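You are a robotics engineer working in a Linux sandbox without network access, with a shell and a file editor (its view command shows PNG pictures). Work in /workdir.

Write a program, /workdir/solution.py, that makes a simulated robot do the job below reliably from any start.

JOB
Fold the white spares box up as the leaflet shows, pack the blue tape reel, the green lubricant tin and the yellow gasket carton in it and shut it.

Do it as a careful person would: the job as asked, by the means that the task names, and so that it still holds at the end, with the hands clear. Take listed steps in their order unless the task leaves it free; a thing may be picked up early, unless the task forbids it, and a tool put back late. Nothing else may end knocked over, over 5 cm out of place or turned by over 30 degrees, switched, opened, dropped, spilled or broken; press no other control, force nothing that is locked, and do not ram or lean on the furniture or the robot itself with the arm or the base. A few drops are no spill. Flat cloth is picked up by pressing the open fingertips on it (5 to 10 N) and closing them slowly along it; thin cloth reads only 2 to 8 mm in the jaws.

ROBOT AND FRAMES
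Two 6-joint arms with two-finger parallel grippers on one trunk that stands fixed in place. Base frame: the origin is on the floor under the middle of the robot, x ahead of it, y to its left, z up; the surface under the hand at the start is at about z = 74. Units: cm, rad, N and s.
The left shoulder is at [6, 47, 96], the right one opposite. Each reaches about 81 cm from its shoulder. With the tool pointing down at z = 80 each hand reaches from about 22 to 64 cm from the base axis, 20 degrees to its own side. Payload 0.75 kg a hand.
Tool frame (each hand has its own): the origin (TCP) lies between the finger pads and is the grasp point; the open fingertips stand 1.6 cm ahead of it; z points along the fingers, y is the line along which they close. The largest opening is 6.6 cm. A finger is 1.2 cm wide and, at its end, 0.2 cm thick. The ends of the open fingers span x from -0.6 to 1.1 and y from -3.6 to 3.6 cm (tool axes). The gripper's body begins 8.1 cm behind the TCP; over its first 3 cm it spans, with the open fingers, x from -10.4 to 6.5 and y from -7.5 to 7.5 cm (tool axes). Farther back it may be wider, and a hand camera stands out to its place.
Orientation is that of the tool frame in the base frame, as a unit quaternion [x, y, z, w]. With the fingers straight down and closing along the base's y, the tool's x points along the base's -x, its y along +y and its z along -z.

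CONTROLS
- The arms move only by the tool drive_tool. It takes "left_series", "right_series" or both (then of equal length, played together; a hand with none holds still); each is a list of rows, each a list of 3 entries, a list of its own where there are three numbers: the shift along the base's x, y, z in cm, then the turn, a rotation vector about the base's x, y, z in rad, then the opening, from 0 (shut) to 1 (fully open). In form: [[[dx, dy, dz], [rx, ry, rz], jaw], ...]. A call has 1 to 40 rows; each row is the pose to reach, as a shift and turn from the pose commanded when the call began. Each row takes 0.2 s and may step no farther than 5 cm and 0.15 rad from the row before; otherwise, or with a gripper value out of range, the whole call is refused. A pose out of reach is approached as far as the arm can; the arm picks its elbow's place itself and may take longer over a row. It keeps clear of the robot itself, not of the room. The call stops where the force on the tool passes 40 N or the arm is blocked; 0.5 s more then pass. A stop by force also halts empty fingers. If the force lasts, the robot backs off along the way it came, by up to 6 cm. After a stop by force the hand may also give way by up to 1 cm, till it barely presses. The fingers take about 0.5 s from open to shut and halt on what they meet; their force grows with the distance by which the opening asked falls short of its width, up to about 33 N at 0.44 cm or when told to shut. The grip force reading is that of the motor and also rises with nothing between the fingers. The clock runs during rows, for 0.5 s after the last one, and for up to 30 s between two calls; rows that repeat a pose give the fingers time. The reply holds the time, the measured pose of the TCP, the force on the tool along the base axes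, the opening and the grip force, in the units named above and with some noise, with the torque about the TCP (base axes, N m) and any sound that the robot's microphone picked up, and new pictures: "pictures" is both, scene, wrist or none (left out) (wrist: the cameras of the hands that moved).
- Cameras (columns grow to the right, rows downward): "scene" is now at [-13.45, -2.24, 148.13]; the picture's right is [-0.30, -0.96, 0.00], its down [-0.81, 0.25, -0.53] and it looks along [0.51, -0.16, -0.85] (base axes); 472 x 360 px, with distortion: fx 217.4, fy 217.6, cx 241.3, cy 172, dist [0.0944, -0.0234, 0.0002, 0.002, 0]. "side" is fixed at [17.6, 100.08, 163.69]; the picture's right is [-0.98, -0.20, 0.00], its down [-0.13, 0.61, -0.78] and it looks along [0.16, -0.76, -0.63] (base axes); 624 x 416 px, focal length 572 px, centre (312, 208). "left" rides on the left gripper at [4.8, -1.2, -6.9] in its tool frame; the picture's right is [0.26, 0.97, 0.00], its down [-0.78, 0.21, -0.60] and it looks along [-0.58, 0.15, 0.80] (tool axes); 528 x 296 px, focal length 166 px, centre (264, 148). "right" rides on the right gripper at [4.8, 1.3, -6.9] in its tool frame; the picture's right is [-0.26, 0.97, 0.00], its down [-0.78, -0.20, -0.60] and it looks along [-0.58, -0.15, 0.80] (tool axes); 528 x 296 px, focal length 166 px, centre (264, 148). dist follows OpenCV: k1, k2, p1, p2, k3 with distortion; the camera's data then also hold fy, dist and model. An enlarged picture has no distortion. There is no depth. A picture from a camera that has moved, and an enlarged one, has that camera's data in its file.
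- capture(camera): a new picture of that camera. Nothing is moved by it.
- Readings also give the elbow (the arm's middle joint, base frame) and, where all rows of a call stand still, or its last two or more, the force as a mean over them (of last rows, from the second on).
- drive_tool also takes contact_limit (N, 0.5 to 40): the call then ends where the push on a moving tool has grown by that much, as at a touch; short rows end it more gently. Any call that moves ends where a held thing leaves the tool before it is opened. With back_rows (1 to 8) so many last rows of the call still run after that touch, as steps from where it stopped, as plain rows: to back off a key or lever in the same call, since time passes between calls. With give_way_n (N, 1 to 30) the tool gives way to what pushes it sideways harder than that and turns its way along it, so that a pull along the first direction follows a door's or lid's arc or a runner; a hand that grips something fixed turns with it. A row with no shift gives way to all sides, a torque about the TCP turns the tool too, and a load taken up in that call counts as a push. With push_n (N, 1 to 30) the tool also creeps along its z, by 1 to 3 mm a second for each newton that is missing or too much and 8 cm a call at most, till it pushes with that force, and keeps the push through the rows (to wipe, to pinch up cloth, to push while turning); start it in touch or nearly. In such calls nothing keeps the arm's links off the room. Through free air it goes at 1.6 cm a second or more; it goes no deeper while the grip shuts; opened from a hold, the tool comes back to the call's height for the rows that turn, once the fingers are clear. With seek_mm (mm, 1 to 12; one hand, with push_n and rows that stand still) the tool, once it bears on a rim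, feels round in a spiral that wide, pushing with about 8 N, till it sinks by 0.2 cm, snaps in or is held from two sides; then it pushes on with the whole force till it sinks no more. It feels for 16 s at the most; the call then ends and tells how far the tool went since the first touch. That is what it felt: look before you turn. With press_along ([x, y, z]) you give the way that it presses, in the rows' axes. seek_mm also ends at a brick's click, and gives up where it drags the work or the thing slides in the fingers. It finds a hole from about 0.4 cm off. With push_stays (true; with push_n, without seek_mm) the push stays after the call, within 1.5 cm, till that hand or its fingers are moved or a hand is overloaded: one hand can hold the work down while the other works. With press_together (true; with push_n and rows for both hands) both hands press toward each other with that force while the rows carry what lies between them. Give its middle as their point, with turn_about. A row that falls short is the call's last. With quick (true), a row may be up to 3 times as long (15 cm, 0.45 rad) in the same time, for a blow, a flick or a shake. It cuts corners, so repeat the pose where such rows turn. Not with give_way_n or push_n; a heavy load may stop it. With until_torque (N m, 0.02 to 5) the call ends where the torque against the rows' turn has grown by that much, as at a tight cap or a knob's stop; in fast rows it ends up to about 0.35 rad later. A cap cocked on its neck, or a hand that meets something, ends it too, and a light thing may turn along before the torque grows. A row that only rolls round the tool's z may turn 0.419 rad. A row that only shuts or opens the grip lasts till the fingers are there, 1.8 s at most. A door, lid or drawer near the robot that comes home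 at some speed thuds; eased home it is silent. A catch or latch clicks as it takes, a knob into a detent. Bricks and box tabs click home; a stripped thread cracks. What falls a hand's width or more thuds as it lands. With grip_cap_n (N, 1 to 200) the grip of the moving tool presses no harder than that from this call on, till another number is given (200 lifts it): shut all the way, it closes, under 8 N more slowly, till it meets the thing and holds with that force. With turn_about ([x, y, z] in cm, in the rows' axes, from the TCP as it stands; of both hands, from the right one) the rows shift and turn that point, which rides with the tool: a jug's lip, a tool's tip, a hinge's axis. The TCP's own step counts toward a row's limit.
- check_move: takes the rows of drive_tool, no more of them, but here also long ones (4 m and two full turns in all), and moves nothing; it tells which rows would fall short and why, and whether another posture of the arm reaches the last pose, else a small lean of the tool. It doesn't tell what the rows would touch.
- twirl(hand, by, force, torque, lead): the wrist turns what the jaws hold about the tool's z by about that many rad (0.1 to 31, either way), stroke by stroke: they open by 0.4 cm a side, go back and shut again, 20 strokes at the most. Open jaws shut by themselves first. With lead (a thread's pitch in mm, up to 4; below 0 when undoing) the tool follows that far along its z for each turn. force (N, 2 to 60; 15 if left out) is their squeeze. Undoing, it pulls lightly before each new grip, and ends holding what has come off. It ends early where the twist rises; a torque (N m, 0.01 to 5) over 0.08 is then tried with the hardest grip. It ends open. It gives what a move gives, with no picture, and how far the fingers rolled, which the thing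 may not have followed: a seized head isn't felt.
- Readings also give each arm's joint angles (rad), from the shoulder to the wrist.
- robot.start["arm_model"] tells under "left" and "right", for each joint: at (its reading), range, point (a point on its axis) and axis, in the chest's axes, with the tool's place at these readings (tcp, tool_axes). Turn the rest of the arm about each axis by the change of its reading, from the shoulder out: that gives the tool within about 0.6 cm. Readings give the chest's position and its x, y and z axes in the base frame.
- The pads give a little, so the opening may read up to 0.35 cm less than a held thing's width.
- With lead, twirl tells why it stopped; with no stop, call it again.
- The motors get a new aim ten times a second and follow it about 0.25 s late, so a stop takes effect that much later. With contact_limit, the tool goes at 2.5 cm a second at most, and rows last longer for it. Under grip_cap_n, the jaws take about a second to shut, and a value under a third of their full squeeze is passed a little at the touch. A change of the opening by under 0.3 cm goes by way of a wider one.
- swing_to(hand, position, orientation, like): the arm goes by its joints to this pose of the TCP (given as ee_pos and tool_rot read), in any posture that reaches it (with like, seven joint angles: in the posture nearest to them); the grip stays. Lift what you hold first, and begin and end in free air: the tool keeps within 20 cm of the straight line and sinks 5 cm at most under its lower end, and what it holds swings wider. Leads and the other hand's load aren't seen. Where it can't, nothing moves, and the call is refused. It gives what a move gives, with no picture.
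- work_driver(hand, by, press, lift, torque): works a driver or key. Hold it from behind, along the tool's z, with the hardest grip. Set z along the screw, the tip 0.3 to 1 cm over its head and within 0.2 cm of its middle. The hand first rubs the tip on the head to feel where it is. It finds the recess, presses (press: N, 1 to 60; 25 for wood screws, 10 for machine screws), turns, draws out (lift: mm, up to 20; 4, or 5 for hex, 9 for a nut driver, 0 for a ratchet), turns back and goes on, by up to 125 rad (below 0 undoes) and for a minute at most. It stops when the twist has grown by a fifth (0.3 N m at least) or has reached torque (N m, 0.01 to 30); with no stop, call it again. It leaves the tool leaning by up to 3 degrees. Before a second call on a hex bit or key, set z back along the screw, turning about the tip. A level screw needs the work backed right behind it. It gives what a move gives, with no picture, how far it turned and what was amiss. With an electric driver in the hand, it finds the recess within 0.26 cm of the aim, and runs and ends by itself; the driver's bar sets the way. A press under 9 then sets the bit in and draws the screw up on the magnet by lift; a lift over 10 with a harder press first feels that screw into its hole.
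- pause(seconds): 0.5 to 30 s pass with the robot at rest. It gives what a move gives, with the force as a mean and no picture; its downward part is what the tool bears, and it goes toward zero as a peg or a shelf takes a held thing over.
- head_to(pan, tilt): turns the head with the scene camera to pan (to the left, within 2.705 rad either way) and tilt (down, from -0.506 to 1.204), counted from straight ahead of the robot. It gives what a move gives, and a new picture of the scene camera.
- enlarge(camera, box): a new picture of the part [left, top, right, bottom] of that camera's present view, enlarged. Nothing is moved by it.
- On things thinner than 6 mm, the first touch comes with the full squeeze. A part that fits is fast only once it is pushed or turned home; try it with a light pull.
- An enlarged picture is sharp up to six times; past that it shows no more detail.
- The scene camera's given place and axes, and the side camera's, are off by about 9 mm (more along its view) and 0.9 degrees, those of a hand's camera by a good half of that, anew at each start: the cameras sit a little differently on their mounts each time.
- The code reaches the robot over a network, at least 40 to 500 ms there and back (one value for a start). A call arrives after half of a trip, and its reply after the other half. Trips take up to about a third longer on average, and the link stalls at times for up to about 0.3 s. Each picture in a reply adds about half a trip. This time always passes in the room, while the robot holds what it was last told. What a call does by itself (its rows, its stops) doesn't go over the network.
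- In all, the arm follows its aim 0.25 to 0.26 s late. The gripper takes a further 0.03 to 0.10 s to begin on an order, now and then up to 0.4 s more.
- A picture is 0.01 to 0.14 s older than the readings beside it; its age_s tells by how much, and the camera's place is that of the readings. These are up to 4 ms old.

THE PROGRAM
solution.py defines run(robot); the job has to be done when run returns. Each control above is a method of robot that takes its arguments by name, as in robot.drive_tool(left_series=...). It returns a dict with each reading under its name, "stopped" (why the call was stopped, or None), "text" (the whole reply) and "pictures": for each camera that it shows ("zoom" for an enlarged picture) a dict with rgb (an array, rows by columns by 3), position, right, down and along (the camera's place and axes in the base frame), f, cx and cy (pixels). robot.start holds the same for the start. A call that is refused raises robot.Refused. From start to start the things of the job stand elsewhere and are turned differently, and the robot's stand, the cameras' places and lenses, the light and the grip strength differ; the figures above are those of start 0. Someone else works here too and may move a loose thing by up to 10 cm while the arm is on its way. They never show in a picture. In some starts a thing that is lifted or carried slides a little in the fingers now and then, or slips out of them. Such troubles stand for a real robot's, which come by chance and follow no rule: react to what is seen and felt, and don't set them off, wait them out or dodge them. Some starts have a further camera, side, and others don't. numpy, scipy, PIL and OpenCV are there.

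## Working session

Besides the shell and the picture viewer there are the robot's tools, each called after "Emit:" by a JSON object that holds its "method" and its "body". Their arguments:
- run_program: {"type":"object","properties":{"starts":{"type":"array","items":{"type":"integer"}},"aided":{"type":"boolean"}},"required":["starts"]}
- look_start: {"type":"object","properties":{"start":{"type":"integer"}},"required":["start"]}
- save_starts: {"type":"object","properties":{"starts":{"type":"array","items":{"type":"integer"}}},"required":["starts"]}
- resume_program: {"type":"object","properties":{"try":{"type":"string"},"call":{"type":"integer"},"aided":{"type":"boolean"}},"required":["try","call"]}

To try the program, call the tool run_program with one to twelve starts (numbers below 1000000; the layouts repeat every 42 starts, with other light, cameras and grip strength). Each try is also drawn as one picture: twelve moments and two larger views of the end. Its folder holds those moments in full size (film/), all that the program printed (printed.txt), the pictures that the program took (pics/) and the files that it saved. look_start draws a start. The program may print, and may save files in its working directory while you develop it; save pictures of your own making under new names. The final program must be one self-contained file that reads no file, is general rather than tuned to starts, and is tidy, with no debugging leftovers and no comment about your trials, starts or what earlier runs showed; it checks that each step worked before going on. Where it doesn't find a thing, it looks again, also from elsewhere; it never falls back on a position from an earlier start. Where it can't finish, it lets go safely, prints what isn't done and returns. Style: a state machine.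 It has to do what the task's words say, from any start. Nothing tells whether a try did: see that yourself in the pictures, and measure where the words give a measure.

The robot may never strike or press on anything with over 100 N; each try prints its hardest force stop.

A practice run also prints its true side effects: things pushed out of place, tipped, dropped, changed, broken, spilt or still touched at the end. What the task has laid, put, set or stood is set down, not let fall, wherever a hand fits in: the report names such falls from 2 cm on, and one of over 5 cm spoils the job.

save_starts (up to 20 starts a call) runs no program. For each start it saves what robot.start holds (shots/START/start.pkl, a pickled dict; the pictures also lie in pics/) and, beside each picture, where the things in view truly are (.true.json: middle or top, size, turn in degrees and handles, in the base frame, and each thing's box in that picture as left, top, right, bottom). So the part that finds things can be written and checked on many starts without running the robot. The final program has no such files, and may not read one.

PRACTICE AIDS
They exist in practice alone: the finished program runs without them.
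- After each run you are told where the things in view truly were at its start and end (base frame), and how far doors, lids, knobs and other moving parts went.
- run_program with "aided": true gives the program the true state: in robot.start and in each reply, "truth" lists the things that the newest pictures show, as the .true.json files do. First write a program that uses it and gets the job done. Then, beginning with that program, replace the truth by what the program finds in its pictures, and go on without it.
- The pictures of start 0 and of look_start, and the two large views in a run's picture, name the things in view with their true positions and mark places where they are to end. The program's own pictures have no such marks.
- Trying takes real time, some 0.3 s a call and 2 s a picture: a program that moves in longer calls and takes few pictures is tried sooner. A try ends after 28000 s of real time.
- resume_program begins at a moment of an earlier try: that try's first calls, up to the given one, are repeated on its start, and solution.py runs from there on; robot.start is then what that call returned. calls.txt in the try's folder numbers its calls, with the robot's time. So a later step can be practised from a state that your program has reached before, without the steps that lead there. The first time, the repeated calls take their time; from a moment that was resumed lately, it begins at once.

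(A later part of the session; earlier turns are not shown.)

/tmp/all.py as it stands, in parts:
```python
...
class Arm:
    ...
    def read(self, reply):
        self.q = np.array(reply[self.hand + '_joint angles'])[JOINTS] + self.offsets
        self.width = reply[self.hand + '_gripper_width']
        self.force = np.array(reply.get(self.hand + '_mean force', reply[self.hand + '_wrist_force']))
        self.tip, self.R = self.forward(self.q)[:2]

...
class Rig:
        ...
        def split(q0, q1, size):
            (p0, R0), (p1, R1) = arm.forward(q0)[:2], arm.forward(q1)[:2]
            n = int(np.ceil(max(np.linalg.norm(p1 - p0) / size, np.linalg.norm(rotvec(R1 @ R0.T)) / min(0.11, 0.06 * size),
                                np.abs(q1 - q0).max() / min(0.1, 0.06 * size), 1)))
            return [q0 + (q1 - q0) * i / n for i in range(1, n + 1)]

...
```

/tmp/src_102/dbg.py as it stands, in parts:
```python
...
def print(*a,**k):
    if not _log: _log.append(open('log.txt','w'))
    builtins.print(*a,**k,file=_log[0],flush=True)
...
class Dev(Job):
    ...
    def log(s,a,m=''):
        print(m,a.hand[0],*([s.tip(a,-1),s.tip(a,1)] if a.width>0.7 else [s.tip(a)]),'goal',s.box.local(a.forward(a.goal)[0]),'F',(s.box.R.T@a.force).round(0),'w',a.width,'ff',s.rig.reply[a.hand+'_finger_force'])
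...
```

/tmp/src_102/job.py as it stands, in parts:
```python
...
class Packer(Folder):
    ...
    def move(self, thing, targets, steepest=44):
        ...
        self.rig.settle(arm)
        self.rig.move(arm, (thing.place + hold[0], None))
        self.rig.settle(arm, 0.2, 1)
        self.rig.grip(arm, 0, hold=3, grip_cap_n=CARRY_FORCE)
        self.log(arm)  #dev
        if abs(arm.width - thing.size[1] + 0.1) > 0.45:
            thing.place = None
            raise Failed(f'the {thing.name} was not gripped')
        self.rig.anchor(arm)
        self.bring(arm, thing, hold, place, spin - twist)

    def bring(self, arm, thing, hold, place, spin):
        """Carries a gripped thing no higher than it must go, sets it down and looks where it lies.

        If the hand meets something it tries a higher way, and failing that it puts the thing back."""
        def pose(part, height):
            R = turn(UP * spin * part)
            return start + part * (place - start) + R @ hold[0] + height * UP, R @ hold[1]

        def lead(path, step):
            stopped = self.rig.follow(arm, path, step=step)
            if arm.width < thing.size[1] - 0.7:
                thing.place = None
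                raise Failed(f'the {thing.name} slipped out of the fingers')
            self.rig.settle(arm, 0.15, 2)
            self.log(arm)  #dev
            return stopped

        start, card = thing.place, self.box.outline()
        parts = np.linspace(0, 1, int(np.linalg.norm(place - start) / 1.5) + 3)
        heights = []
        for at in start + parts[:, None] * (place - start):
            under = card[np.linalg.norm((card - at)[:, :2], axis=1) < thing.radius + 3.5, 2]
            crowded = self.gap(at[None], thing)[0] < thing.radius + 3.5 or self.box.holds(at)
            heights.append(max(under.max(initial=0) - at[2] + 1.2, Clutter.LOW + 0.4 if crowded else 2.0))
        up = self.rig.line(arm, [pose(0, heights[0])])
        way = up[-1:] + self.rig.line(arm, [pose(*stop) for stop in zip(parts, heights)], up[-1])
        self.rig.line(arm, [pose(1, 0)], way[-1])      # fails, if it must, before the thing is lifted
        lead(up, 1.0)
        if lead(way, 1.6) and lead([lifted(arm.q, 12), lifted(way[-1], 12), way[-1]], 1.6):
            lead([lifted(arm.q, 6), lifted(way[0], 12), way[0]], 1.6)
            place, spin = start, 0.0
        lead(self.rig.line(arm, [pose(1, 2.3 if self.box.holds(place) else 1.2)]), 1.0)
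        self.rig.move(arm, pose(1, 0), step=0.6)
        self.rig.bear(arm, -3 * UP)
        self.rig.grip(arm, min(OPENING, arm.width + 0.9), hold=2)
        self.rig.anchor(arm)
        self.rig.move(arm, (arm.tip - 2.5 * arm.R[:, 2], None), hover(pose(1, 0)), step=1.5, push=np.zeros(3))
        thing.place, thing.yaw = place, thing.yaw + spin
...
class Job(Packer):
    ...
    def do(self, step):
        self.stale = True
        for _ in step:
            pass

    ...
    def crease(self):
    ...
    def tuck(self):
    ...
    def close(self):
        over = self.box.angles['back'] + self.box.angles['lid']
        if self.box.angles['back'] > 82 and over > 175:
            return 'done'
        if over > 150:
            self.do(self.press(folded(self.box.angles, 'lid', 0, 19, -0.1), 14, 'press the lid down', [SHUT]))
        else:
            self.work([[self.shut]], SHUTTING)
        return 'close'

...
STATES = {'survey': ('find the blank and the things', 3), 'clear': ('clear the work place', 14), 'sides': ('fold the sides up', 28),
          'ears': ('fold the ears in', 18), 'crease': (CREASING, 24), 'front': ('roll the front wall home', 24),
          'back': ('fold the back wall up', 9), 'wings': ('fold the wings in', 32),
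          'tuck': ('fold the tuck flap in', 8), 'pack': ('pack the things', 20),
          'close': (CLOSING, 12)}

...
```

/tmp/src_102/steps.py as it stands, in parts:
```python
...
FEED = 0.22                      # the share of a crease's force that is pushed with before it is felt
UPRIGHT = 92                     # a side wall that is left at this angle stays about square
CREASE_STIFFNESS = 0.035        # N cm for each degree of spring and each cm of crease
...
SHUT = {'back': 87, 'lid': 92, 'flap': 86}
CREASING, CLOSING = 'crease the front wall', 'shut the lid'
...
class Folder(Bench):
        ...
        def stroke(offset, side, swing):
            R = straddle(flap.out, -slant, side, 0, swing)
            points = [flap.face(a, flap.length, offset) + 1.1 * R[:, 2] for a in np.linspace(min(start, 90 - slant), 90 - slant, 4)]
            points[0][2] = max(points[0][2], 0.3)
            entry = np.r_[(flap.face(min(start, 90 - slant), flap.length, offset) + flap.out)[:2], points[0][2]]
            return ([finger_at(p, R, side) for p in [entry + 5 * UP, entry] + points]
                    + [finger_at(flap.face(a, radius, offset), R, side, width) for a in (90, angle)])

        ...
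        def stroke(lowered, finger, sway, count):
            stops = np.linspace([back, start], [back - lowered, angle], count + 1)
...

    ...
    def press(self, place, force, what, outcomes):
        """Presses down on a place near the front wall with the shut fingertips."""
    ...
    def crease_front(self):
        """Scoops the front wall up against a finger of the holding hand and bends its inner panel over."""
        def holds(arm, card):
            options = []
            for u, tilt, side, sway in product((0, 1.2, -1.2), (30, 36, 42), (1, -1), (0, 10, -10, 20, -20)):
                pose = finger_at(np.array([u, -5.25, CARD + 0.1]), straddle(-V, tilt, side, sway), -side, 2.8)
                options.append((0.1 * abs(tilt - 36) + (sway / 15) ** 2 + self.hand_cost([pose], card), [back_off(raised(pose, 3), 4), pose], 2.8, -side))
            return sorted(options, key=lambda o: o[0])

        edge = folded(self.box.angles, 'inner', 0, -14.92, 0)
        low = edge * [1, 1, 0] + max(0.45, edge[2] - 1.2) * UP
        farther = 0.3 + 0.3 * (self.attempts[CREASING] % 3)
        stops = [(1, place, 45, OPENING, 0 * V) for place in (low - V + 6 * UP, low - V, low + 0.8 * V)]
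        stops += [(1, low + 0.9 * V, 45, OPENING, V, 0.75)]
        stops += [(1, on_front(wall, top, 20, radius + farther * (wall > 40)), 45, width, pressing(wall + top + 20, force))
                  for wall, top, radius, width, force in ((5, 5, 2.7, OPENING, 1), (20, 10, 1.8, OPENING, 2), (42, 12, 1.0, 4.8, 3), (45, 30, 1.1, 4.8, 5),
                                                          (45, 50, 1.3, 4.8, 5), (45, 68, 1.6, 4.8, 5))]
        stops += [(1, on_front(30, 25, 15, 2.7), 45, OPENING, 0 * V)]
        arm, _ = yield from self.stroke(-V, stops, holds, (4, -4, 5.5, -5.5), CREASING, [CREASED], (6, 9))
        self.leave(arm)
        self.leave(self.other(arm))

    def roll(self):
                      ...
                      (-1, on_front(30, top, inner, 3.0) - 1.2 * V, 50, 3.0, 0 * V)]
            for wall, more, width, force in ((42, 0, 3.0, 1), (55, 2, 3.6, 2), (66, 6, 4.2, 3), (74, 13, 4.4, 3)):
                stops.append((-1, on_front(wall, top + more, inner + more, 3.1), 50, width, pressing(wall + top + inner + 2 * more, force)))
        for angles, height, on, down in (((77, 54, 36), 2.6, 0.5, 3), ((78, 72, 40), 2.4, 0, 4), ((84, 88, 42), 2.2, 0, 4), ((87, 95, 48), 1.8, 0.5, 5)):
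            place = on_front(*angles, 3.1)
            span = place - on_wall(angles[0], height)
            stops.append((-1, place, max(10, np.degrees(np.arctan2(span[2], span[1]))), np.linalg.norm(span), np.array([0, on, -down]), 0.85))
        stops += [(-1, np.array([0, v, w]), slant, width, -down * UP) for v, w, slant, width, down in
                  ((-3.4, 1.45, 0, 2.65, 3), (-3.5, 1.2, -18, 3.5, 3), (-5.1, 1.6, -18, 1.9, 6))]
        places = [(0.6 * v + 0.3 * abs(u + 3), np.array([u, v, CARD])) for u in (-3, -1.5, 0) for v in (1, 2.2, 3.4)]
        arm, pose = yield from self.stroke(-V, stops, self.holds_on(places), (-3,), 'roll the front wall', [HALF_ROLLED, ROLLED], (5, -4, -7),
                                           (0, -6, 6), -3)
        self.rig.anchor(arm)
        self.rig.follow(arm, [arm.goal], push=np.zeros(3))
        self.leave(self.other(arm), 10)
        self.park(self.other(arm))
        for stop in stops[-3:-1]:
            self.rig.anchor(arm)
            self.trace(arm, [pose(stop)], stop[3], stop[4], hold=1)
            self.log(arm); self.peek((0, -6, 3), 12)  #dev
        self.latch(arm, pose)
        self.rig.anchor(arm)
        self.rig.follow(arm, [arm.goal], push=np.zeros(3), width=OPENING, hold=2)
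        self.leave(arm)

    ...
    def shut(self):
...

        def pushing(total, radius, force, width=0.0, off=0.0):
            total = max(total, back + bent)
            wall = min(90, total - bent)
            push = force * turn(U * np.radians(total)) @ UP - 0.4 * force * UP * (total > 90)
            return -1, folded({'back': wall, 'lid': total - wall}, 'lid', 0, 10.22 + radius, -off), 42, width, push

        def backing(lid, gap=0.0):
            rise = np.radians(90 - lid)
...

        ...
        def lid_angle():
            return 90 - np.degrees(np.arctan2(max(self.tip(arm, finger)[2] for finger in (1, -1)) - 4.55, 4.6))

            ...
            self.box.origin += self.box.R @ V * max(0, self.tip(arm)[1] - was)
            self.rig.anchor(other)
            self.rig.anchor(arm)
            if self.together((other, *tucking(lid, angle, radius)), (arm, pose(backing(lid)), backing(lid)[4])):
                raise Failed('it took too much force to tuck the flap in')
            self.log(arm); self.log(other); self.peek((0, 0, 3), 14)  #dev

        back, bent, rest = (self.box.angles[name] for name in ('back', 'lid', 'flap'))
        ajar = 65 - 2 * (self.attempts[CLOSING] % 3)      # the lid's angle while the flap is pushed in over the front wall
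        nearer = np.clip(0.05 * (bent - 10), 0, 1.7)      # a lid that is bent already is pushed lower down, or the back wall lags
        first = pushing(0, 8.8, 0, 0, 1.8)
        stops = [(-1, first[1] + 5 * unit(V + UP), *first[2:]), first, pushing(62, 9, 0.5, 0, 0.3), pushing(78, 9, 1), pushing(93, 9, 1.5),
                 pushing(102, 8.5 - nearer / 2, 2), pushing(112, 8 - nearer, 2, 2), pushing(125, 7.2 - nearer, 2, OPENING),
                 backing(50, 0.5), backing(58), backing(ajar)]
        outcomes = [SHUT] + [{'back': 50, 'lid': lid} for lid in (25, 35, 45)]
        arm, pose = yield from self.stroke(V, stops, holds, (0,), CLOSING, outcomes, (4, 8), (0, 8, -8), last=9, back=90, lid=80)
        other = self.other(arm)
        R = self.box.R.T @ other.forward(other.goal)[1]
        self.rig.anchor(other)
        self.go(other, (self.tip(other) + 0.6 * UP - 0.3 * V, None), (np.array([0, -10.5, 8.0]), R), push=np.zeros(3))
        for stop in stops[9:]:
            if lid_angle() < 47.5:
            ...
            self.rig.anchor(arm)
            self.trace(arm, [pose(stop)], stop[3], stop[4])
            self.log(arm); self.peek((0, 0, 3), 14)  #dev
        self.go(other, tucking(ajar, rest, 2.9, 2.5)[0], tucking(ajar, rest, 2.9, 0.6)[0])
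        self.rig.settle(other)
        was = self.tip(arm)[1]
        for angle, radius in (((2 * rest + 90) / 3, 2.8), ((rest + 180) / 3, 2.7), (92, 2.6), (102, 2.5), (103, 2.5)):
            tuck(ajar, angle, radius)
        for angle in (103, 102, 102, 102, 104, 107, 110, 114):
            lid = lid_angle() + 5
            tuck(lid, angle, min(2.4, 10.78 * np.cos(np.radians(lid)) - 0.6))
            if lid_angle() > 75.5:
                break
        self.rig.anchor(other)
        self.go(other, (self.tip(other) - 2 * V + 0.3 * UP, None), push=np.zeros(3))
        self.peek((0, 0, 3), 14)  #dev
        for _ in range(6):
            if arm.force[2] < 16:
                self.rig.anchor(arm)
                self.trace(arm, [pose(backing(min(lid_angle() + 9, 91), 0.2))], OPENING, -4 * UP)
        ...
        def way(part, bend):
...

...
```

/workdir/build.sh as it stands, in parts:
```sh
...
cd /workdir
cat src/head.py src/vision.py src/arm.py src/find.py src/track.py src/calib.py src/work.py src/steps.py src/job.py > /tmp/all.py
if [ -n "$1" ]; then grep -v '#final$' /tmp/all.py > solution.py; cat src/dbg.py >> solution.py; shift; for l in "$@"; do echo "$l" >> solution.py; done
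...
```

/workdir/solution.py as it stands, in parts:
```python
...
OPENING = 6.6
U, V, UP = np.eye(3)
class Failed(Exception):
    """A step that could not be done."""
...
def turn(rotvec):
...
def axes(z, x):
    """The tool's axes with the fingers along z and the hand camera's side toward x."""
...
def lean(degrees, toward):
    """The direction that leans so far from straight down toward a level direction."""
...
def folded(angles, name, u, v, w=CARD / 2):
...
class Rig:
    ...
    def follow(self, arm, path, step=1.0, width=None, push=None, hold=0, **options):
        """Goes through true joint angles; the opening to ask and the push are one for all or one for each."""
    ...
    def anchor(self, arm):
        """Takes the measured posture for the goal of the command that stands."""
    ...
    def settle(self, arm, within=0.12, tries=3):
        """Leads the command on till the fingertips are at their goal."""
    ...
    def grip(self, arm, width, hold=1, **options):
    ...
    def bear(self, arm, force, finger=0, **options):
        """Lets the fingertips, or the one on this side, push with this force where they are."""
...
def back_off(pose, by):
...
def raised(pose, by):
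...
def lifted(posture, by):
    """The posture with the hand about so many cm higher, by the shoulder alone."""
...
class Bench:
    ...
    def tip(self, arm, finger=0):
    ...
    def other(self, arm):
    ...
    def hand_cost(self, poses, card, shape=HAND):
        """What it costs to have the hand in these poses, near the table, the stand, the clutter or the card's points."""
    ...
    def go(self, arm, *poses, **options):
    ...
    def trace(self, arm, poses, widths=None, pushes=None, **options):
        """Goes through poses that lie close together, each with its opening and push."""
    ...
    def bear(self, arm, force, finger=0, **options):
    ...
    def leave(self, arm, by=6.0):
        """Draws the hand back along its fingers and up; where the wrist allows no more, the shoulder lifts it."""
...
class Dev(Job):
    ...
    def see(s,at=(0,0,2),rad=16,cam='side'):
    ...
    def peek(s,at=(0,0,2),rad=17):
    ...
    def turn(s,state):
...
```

```bash
cd /workdir; python3 - <<'E'
import glob,re
for d in sorted(glob.glob('runs/09[45]_start*')):
    t=open(d+'/log.txt').read(); o=[]
    for blk in t.split('== ')[1:]:
        if blk.startswith('front') and 'pair roll' in blk:
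            m=re.findall(r' w ([\d.]+) ff ([\d.]+)',blk)
            if len(m)>3: o.append(' '.join(f'{float(w):.1f}:{float(f):.0f}' for w,f in m[:4])+(' C' if 'click' in blk else ''))
    print(d[6:].replace('_start',' '),' | '.join(o))
E
grep -h -B1 -A3 "^== close" runs/095_start0/log.txt | grep "^ r" | awk '{print $(NF-2),$NF}' | tr '\n' ';'; head -c 600 runs/095_start8/calls.txt; ls runs/095_start8 | grep -v "^ck\|^look"
```

```text
94 13 2.7:2 3.5:6 1.4:32 1.4:31 C
94 14 2.7:2 3.4:5 1.4:33 1.4:31 C
94 17 2.7:2 3.5:2 1.4:29 1.4:28 | 2.6:3 3.5:1 1.4:32 1.4:31 | 2.7:2 3.5:2 1.4:30 1.4:32 | 2.7:1 3.5:2 1.4:33 1.4:33
94 25 2.6:3 3.5:1 1.3:29 1.3:29 C
94 26 2.7:4 3.5:1 2.8:18 2.8:17 | 2.7:2 3.5:1 1.3:20 1.3:20 C
94 28 2.7:4 3.5:1 1.4:27 1.4:26 C
94 29 2.6:1 3.5:2 1.4:33 1.3:33 C
94 30 2.5:3 3.5:2 1.4:23 1.4:23 C
94 32 2.7:3 3.5:2 1.3:34 1.3:33 | 2.7:1 3.5:1 1.3:33 1.3:33
94 33 2.8:5 3.5:1 1.4:33 1.4:31 C
94 35 2.6:4 3.4:2 1.5:20 1.4:20 C
94 6 2.9:3 3.5:2 1.4:33 1.3:34 C
95 0 2.6:3 3.3:4 1.4:31 1.4:31 C
95 1 2.6:3 3.5:2 1.3:29 1.3:29 C
95 10 2.5:6 3.4:1 1.5:28 1.5:27 C
95 12 2.7:2 3.5:1 1.3:33 1.3:32 C
95 36 3.0:1 3.5:1 1.4:30 1.4:29 C
95 37 2.0:10 3.5:2 1.4:32 1.4:32 C
95 38 2.6:3 3.5:1 1.3:34 1.3:33 C
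95 39 2.5:5 3.6:3 1.2:33 1.2:33
95 40 2.5:4 3.5:2 1.4:25 1.3:26 C
95 41 2.7:2 3.6:2 2.7:19 2.5:19 | 4.0:21 3.6:2 1.2:21 1.2:21 | 3.0:1 3.5:3 1.4:20 1.4:20 | 2.7:1 3.5:2 1.4:22 1.4:22 | 3.9:19 3.8:8 3.7:21 3.7:21 | 2.6:2 3.6:1 1.3:22 1.3:22 | 2.6:2 3.5:1 1.3:21 1.3:21
95 5 3.0:1 3.6:3 2.7:17 2.4:18 | 2.5:2 3.8:0 1.4:22 1.4:22
95 8 2.7:2 3.6:2 2.8:19 2.8:19 | 2.7:2 3.5:0 1.6:18 1.4:18 | 2.6:1 3.5:1 1.4:19 1.3:19 C
0.0 0.1;0.0 0.0;0.0 25.2;0.0 25.4;0.0 25.2;0.0 26.1;0.0 25.7;0.0 25.4;0.0 0.0;0.0 0.0;0.02 0.0;0.02 0.0;0.04 0.1;0.04 0.0;0.07 0.1;0.07 0.1;0.08 0.0;0.08 0.1;0.0 25.9;0.0 26.2;1 6.5 s drive_tool
2 12.7 s drive_tool
3 14.1 s head_to
4 18.6 s enlarge
5 22.5 s drive_tool
6 22.9 s enlarge
7 38.6 s drive_tool
8 39.0 s enlarge
9 51.7 s drive_tool
10 58.0 s drive_tool
11 66.9 s drive_tool
12 76.4 s drive_tool
13 77.8 s drive_tool
14 82.3 s drive_tool
15 82.7 s enlarge
16 93.1 s drive_tool
17 93.5 s enlarge
18 103.7 s drive_tool
19 108.6 s drive_tool
20 114.3 s drive_tool
21 120.3 s drive_tool
22 121.5 s enlarge
23 130.0 s drive_tool
24 130.4 s capture
25 132.1 s drive_tool
26 133.1 s drive_tool
27 134.1 s drive_tool
28 135.2 s drive_tool
29 137.0 s drive_tool
30 139.2 s drbase.pkl
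calls.txt
film
film.png
log.txt
pics
printed.txt
solution.py
```

```bash
cd /workdir; cp -r src /tmp/src_103; python3 - <<'E'
def sub(f,a,b):
    s=open(f).read(); assert s.count(a)==1,(f,a,s.count(a)); open(f,'w').write(s.replace(a,b))
f='src/steps.py'
s=open(f).read()
a=s.index("        for stop in stops[-3:-1]:"); b=s.index("        def pushing(total, radius, force")
s=s[:a]+'''        self.rig.anchor(arm)
        self.trace(arm, [pose(stops[-3])], *stops[-3][3:], hold=1)
        self.log(arm)  #dev
        self.latch(arm, pose, stops[-2])
        self.rig.anchor(arm)
        self.rig.follow(arm, [arm.goal], push=np.zeros(3), width=OPENING, hold=2)
        self.leave(arm)

    def latch(self, arm, pose, stop):
        """Pinches the inner panel to the wall, bears down and eases the grip till the tabs drop into their slots.

        The steeper the pinch, the more it lifts the tabs: off the floor if they stick there, but over the slots if it is too steep."""
        finger, place, slant, width, push = stop
        for steeper in (-12 * (self.attempts['pinch'] % 2), 9):
            self.rig.anchor(arm)
            self.trace(arm, [pose((finger, place, slant - steeper, width))], width, push, hold=1)
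            self.rig.settle(arm, 0.15, 1)
            self.log(arm)  #dev
            self.bear(arm, -6 * UP)
            self.rig.grip(arm, 0, hold=12, grip_cap_n=200)
            self.log(arm)  #dev
            self.rig.anchor(arm)
            if arm.width > PINCHED:
                low = arm.goal
                self.rig.follow(arm, [lifted(low, 1)], push=np.zeros(3), hold=8)
                self.rig.follow(arm, [low])
                self.log(arm, 'lifted')  #dev
            if arm.width < PINCHED:
                self.attempts['pinch'] += 1
                break
        self.rig.anchor(arm)
        self.bear(arm, -15 * UP, hold=2)
        self.log(arm)  #dev
        clicks = self.rig.clicks
        for force in (14, 9, 6):
            self.rig.grip(arm, 0, hold=3, grip_cap_n=force)
            self.log(arm)  #dev
            if self.rig.clicks > clicks or self.tip(arm, arm.pushing or 1)[2] < 0.7:
                break

    def leans_on(self, place, way):
        """The ways to hold the box with the shut fingertips on a place, slanted along this way."""
        def holds(arm, card):
            options = []
            for slant, swing, side in product((36, 44), (0, 0.25, -0.25), (1, -1)):
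                toward = turn(UP * swing) @ way
                pose = (place, axes(lean(slant, toward), side * toward))
                options.append((10 * swing ** 2 + self.hand_cost([pose], card), [back_off(raised(pose, 3), 4), pose], 0, 0))
            return sorted(options, key=lambda o: o[0])

        return holds

    def nudge(self):
        """Pushes in a tuck flap that stands on the front wall, while the other hand bears on the lid near its crease."""
        on = folded(self.box.angles, 'flap', 0, 22.8, 0)
        on[2] = max(on[2], 5.4)
        stops = [(1, on + v * V + w * UP, 48, 0, push * V) for v, w, push in
                 ((-4, 4, 0), (-1.2, 0.2, 0), (0, 0.2, 2), (0.5, 0.2, 4), (1.0, 0, 5), (1.0, -0.4, 5), (-2, 0.3, 0))]
        holds = self.leans_on(folded(self.box.angles, 'lid', 0, 12.6, -0.1), -V)
        arm, _ = yield from self.stroke(-V, stops, holds, (0,), 'push the tuck flap in', [SHUT], (4,))
        self.leave(arm)
        self.leave(self.other(arm))

    def shut(self):
        """One hand pushes the lid over and backs the box; the other holds the front wall, then tucks the flap in behind it."""
'''+s[b:]
open(f,'w').write(s)
sub(f,"if self.rig.clicks > clicks or self.tip(arm, arm.pushing or 1)[2] < 0.7:","if self.rig.clicks > clicks or min(self.tip(arm, side)[2] for side in (1, -1)) < 0.7:")
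sub(f,"(-3.5, 1.2, -18, 3.5, 3)","(-3.5, 1.25, -18, 3.5, 3)")
sub(f,"UPRIGHT = 92 ","PINCHED = 1.6                    # the opening round the rolled front wall, at the most\nUPRIGHT = 92 ")
sub(f,"ajar = 65 - 2 * (self.attempts[CLOSING] % 3) ","ajar = (61, 59, 63)[self.attempts[CLOSING] % 3] ")
sub(f,"backing(58), backing(ajar)]","backing(56), backing(ajar)]\n        holds = self.leans_on(np.array([0, -5.2, 4.9]), V)")
sub(f,'''        for angle in (103, 102, 102, 102, 104, 107, 110, 114):
            lid = lid_angle() + 5
            tuck(lid, angle, min(2.4, 10.78 * np.cos(np.radians(lid)) - 0.6))
''','''        farther = 0
        for angle in (103, 103, 103, 103, 104, 105, 107, 109, 111, 113, 114, 115):
            jammed = arm.force[2] + other.force[2] > 16      # the flap stands on the wall: up again, and farther in
            lid, farther = lid_angle() + (-3 if jammed else 5), min(farther + 8 * jammed, 16)
            if jammed: print('   jammed')  #dev
            tuck(lid, angle + farther, min(2.4, 10.78 * np.cos(np.radians(lid)) - 0.6))
''')
f='src/job.py'
sub(f,'''        if over > 150:
            self.do(self.press(folded(self.box.angles, 'lid', 0, 19, -0.1), 14, 'press the lid down', [SHUT]))
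''','''        if over > 150:
            self.attempts['ajar'] += 1
            self.do(self.nudge() if over < 168 and self.attempts['ajar'] % 2 else
                    self.press(folded(self.box.angles, 'lid', 0, 19, -0.1), 14, 'press the lid down', [SHUT]))
''')
sub(f,"'front': ('roll the front wall home', 24)","'front': ('roll the front wall home', 36)")
sub(f,"(CLOSING, 12)","(CLOSING, 16)")
E
sed -n '/    def shut/,/    def wall_grasps/p' src/steps.py | head -48 | tail -16
cat > src/exp_force.py <<'E'
def _peek2(s,at=(0,0,2),rad=17):
    if s.state=='close': s.see(at,rad,'side' if 'side' in s.cams else 'scene')
Dev.peek=_peek2
_turn=Dev.turn
def _t(s,state): s.state=state; _turn(s,state)
Dev.turn=_t
_tog=Dev.together
def _tog2(s,*m):
    if s.attempts[CLOSING]==1 and int(s.robot.start['left_ee_pos'][0]*100)%3==0:
        s.attempts['tog']+=1
        if s.attempts['tog']==3:
            print('FORCED jam'); r=m[0][0]; l=m[1][0]
            for w in (6.4,5.7): s.rig.anchor(r); s.go(r,(np.array([0,-5.35,w]),None)); s.peek((0,0,3),14)
            s.rig.anchor(l); s.go(l,(s.tip(l)-1.0*UP,None),push=-6*UP); s.peek((0,0,3),14)
            raise Failed('FORCED')
    return _tog(s,*m)
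Dev.together=_tog2
_latch=Dev.latch
def _latch2(s,arm,pose,stop):
    if s.attempts['roll the front wall']==1 and int(s.robot.start['left_ee_pos'][1]*100)%3==0: print('FORCED steep'); stop=(stop[0],stop[1],-32,*stop[3:])
    return _latch(s,arm,pose,stop)
Dev.latch=_latch2
E
./build.sh dev "VISION='rescue'"; OMP_NUM_THREADS=1 timeout 500 python3 tools/mock.py 091_start7 | tail -5; grep "Could\|Trace\|Error" /tmp/mock/log.txt | head
cat > /tmp/t4.py <<'E'
import sys,types,glob,os,json,pickle,time
src=open('/workdir/solution.py').read(); os.chdir('/tmp'); m=types.ModuleType('sol'); sys.modules['sol']=m; exec(src,m.__dict__)
import builtins; m.print=builtins.print
d='/workdir/runs/095_start0'
s,_=pickle.load(open(f'{d}/ck0940.pkl','rb')); s.clutter,s.zone,sc=pickle.load(open(d+'/base.pkl','rb'))
print({k:round(v) for k,v in s.box.angles.items()}); print(m.folded(s.box.angles,'flap',0,22.8,0),m.folded(s.box.angles,'flap',0,22.8,0.28),m.folded(s.box.angles,'lid',0,12.6,-0.1))
print(next(s.nudge()))
E
python3 /tmp/t4.py
```

```text
        first = pushing(0, 8.8, 0, 0, 1.8)
        stops = [(-1, first[1] + 5 * unit(V + UP), *first[2:]), first, pushing(62, 9, 0.5, 0, 0.3), pushing(78, 9, 1), pushing(93, 9, 1.5),
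                 pushing(102, 8.5 - nearer / 2, 2), pushing(112, 8 - nearer, 2, 2), pushing(125, 7.2 - nearer, 2, OPENING),
                 backing(50, 0.5), backing(56), backing(ajar)]
        holds = self.leans_on(np.array([0, -5.2, 4.9]), V)
        outcomes = [SHUT] + [{'back': 50, 'lid': lid} for lid in (25, 35, 45)]
        arm, pose = yield from self.stroke(V, stops, holds, (0,), CLOSING, outcomes, (4, 8), (0, 8, -8), last=9, back=90, lid=80)
        other = self.other(arm)
        R = self.box.R.T @ other.forward(other.goal)[1]
        self.rig.anchor(other)
        self.go(other, (self.tip(other) + 0.6 * UP - 0.3 * V, None), (np.array([0, -10.5, 8.0]), R), push=np.zeros(3))
        for stop in stops[9:]:
            if lid_angle() < 47.5:
                raise Failed('the finger did not get behind the back wall')
            self.rig.anchor(arm)
            self.trace(arm, [pose(stop)], stop[3], stop[4])
done real 66 clear4 sides4 ears5 crease4 front3 back3 wings4 tuck3 pack5 close2
7 sim time 1213
{'sideR': 90, 'sideL': 90, 'earBR': 90, 'earBL': 91, 'earFR': 90, 'earFL': 90, 'front': 89, 'top': 80, 'inner': 99, 'back': 83, 'lid': 80, 'wingR': 92, 'wingL': 95, 'flap': 69, 'tilt': 0}
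[ 0.   -5.12  6.16] [ 0.   -4.9   5.99] [0.   4.21 5.33]
1.3236904680209043
```

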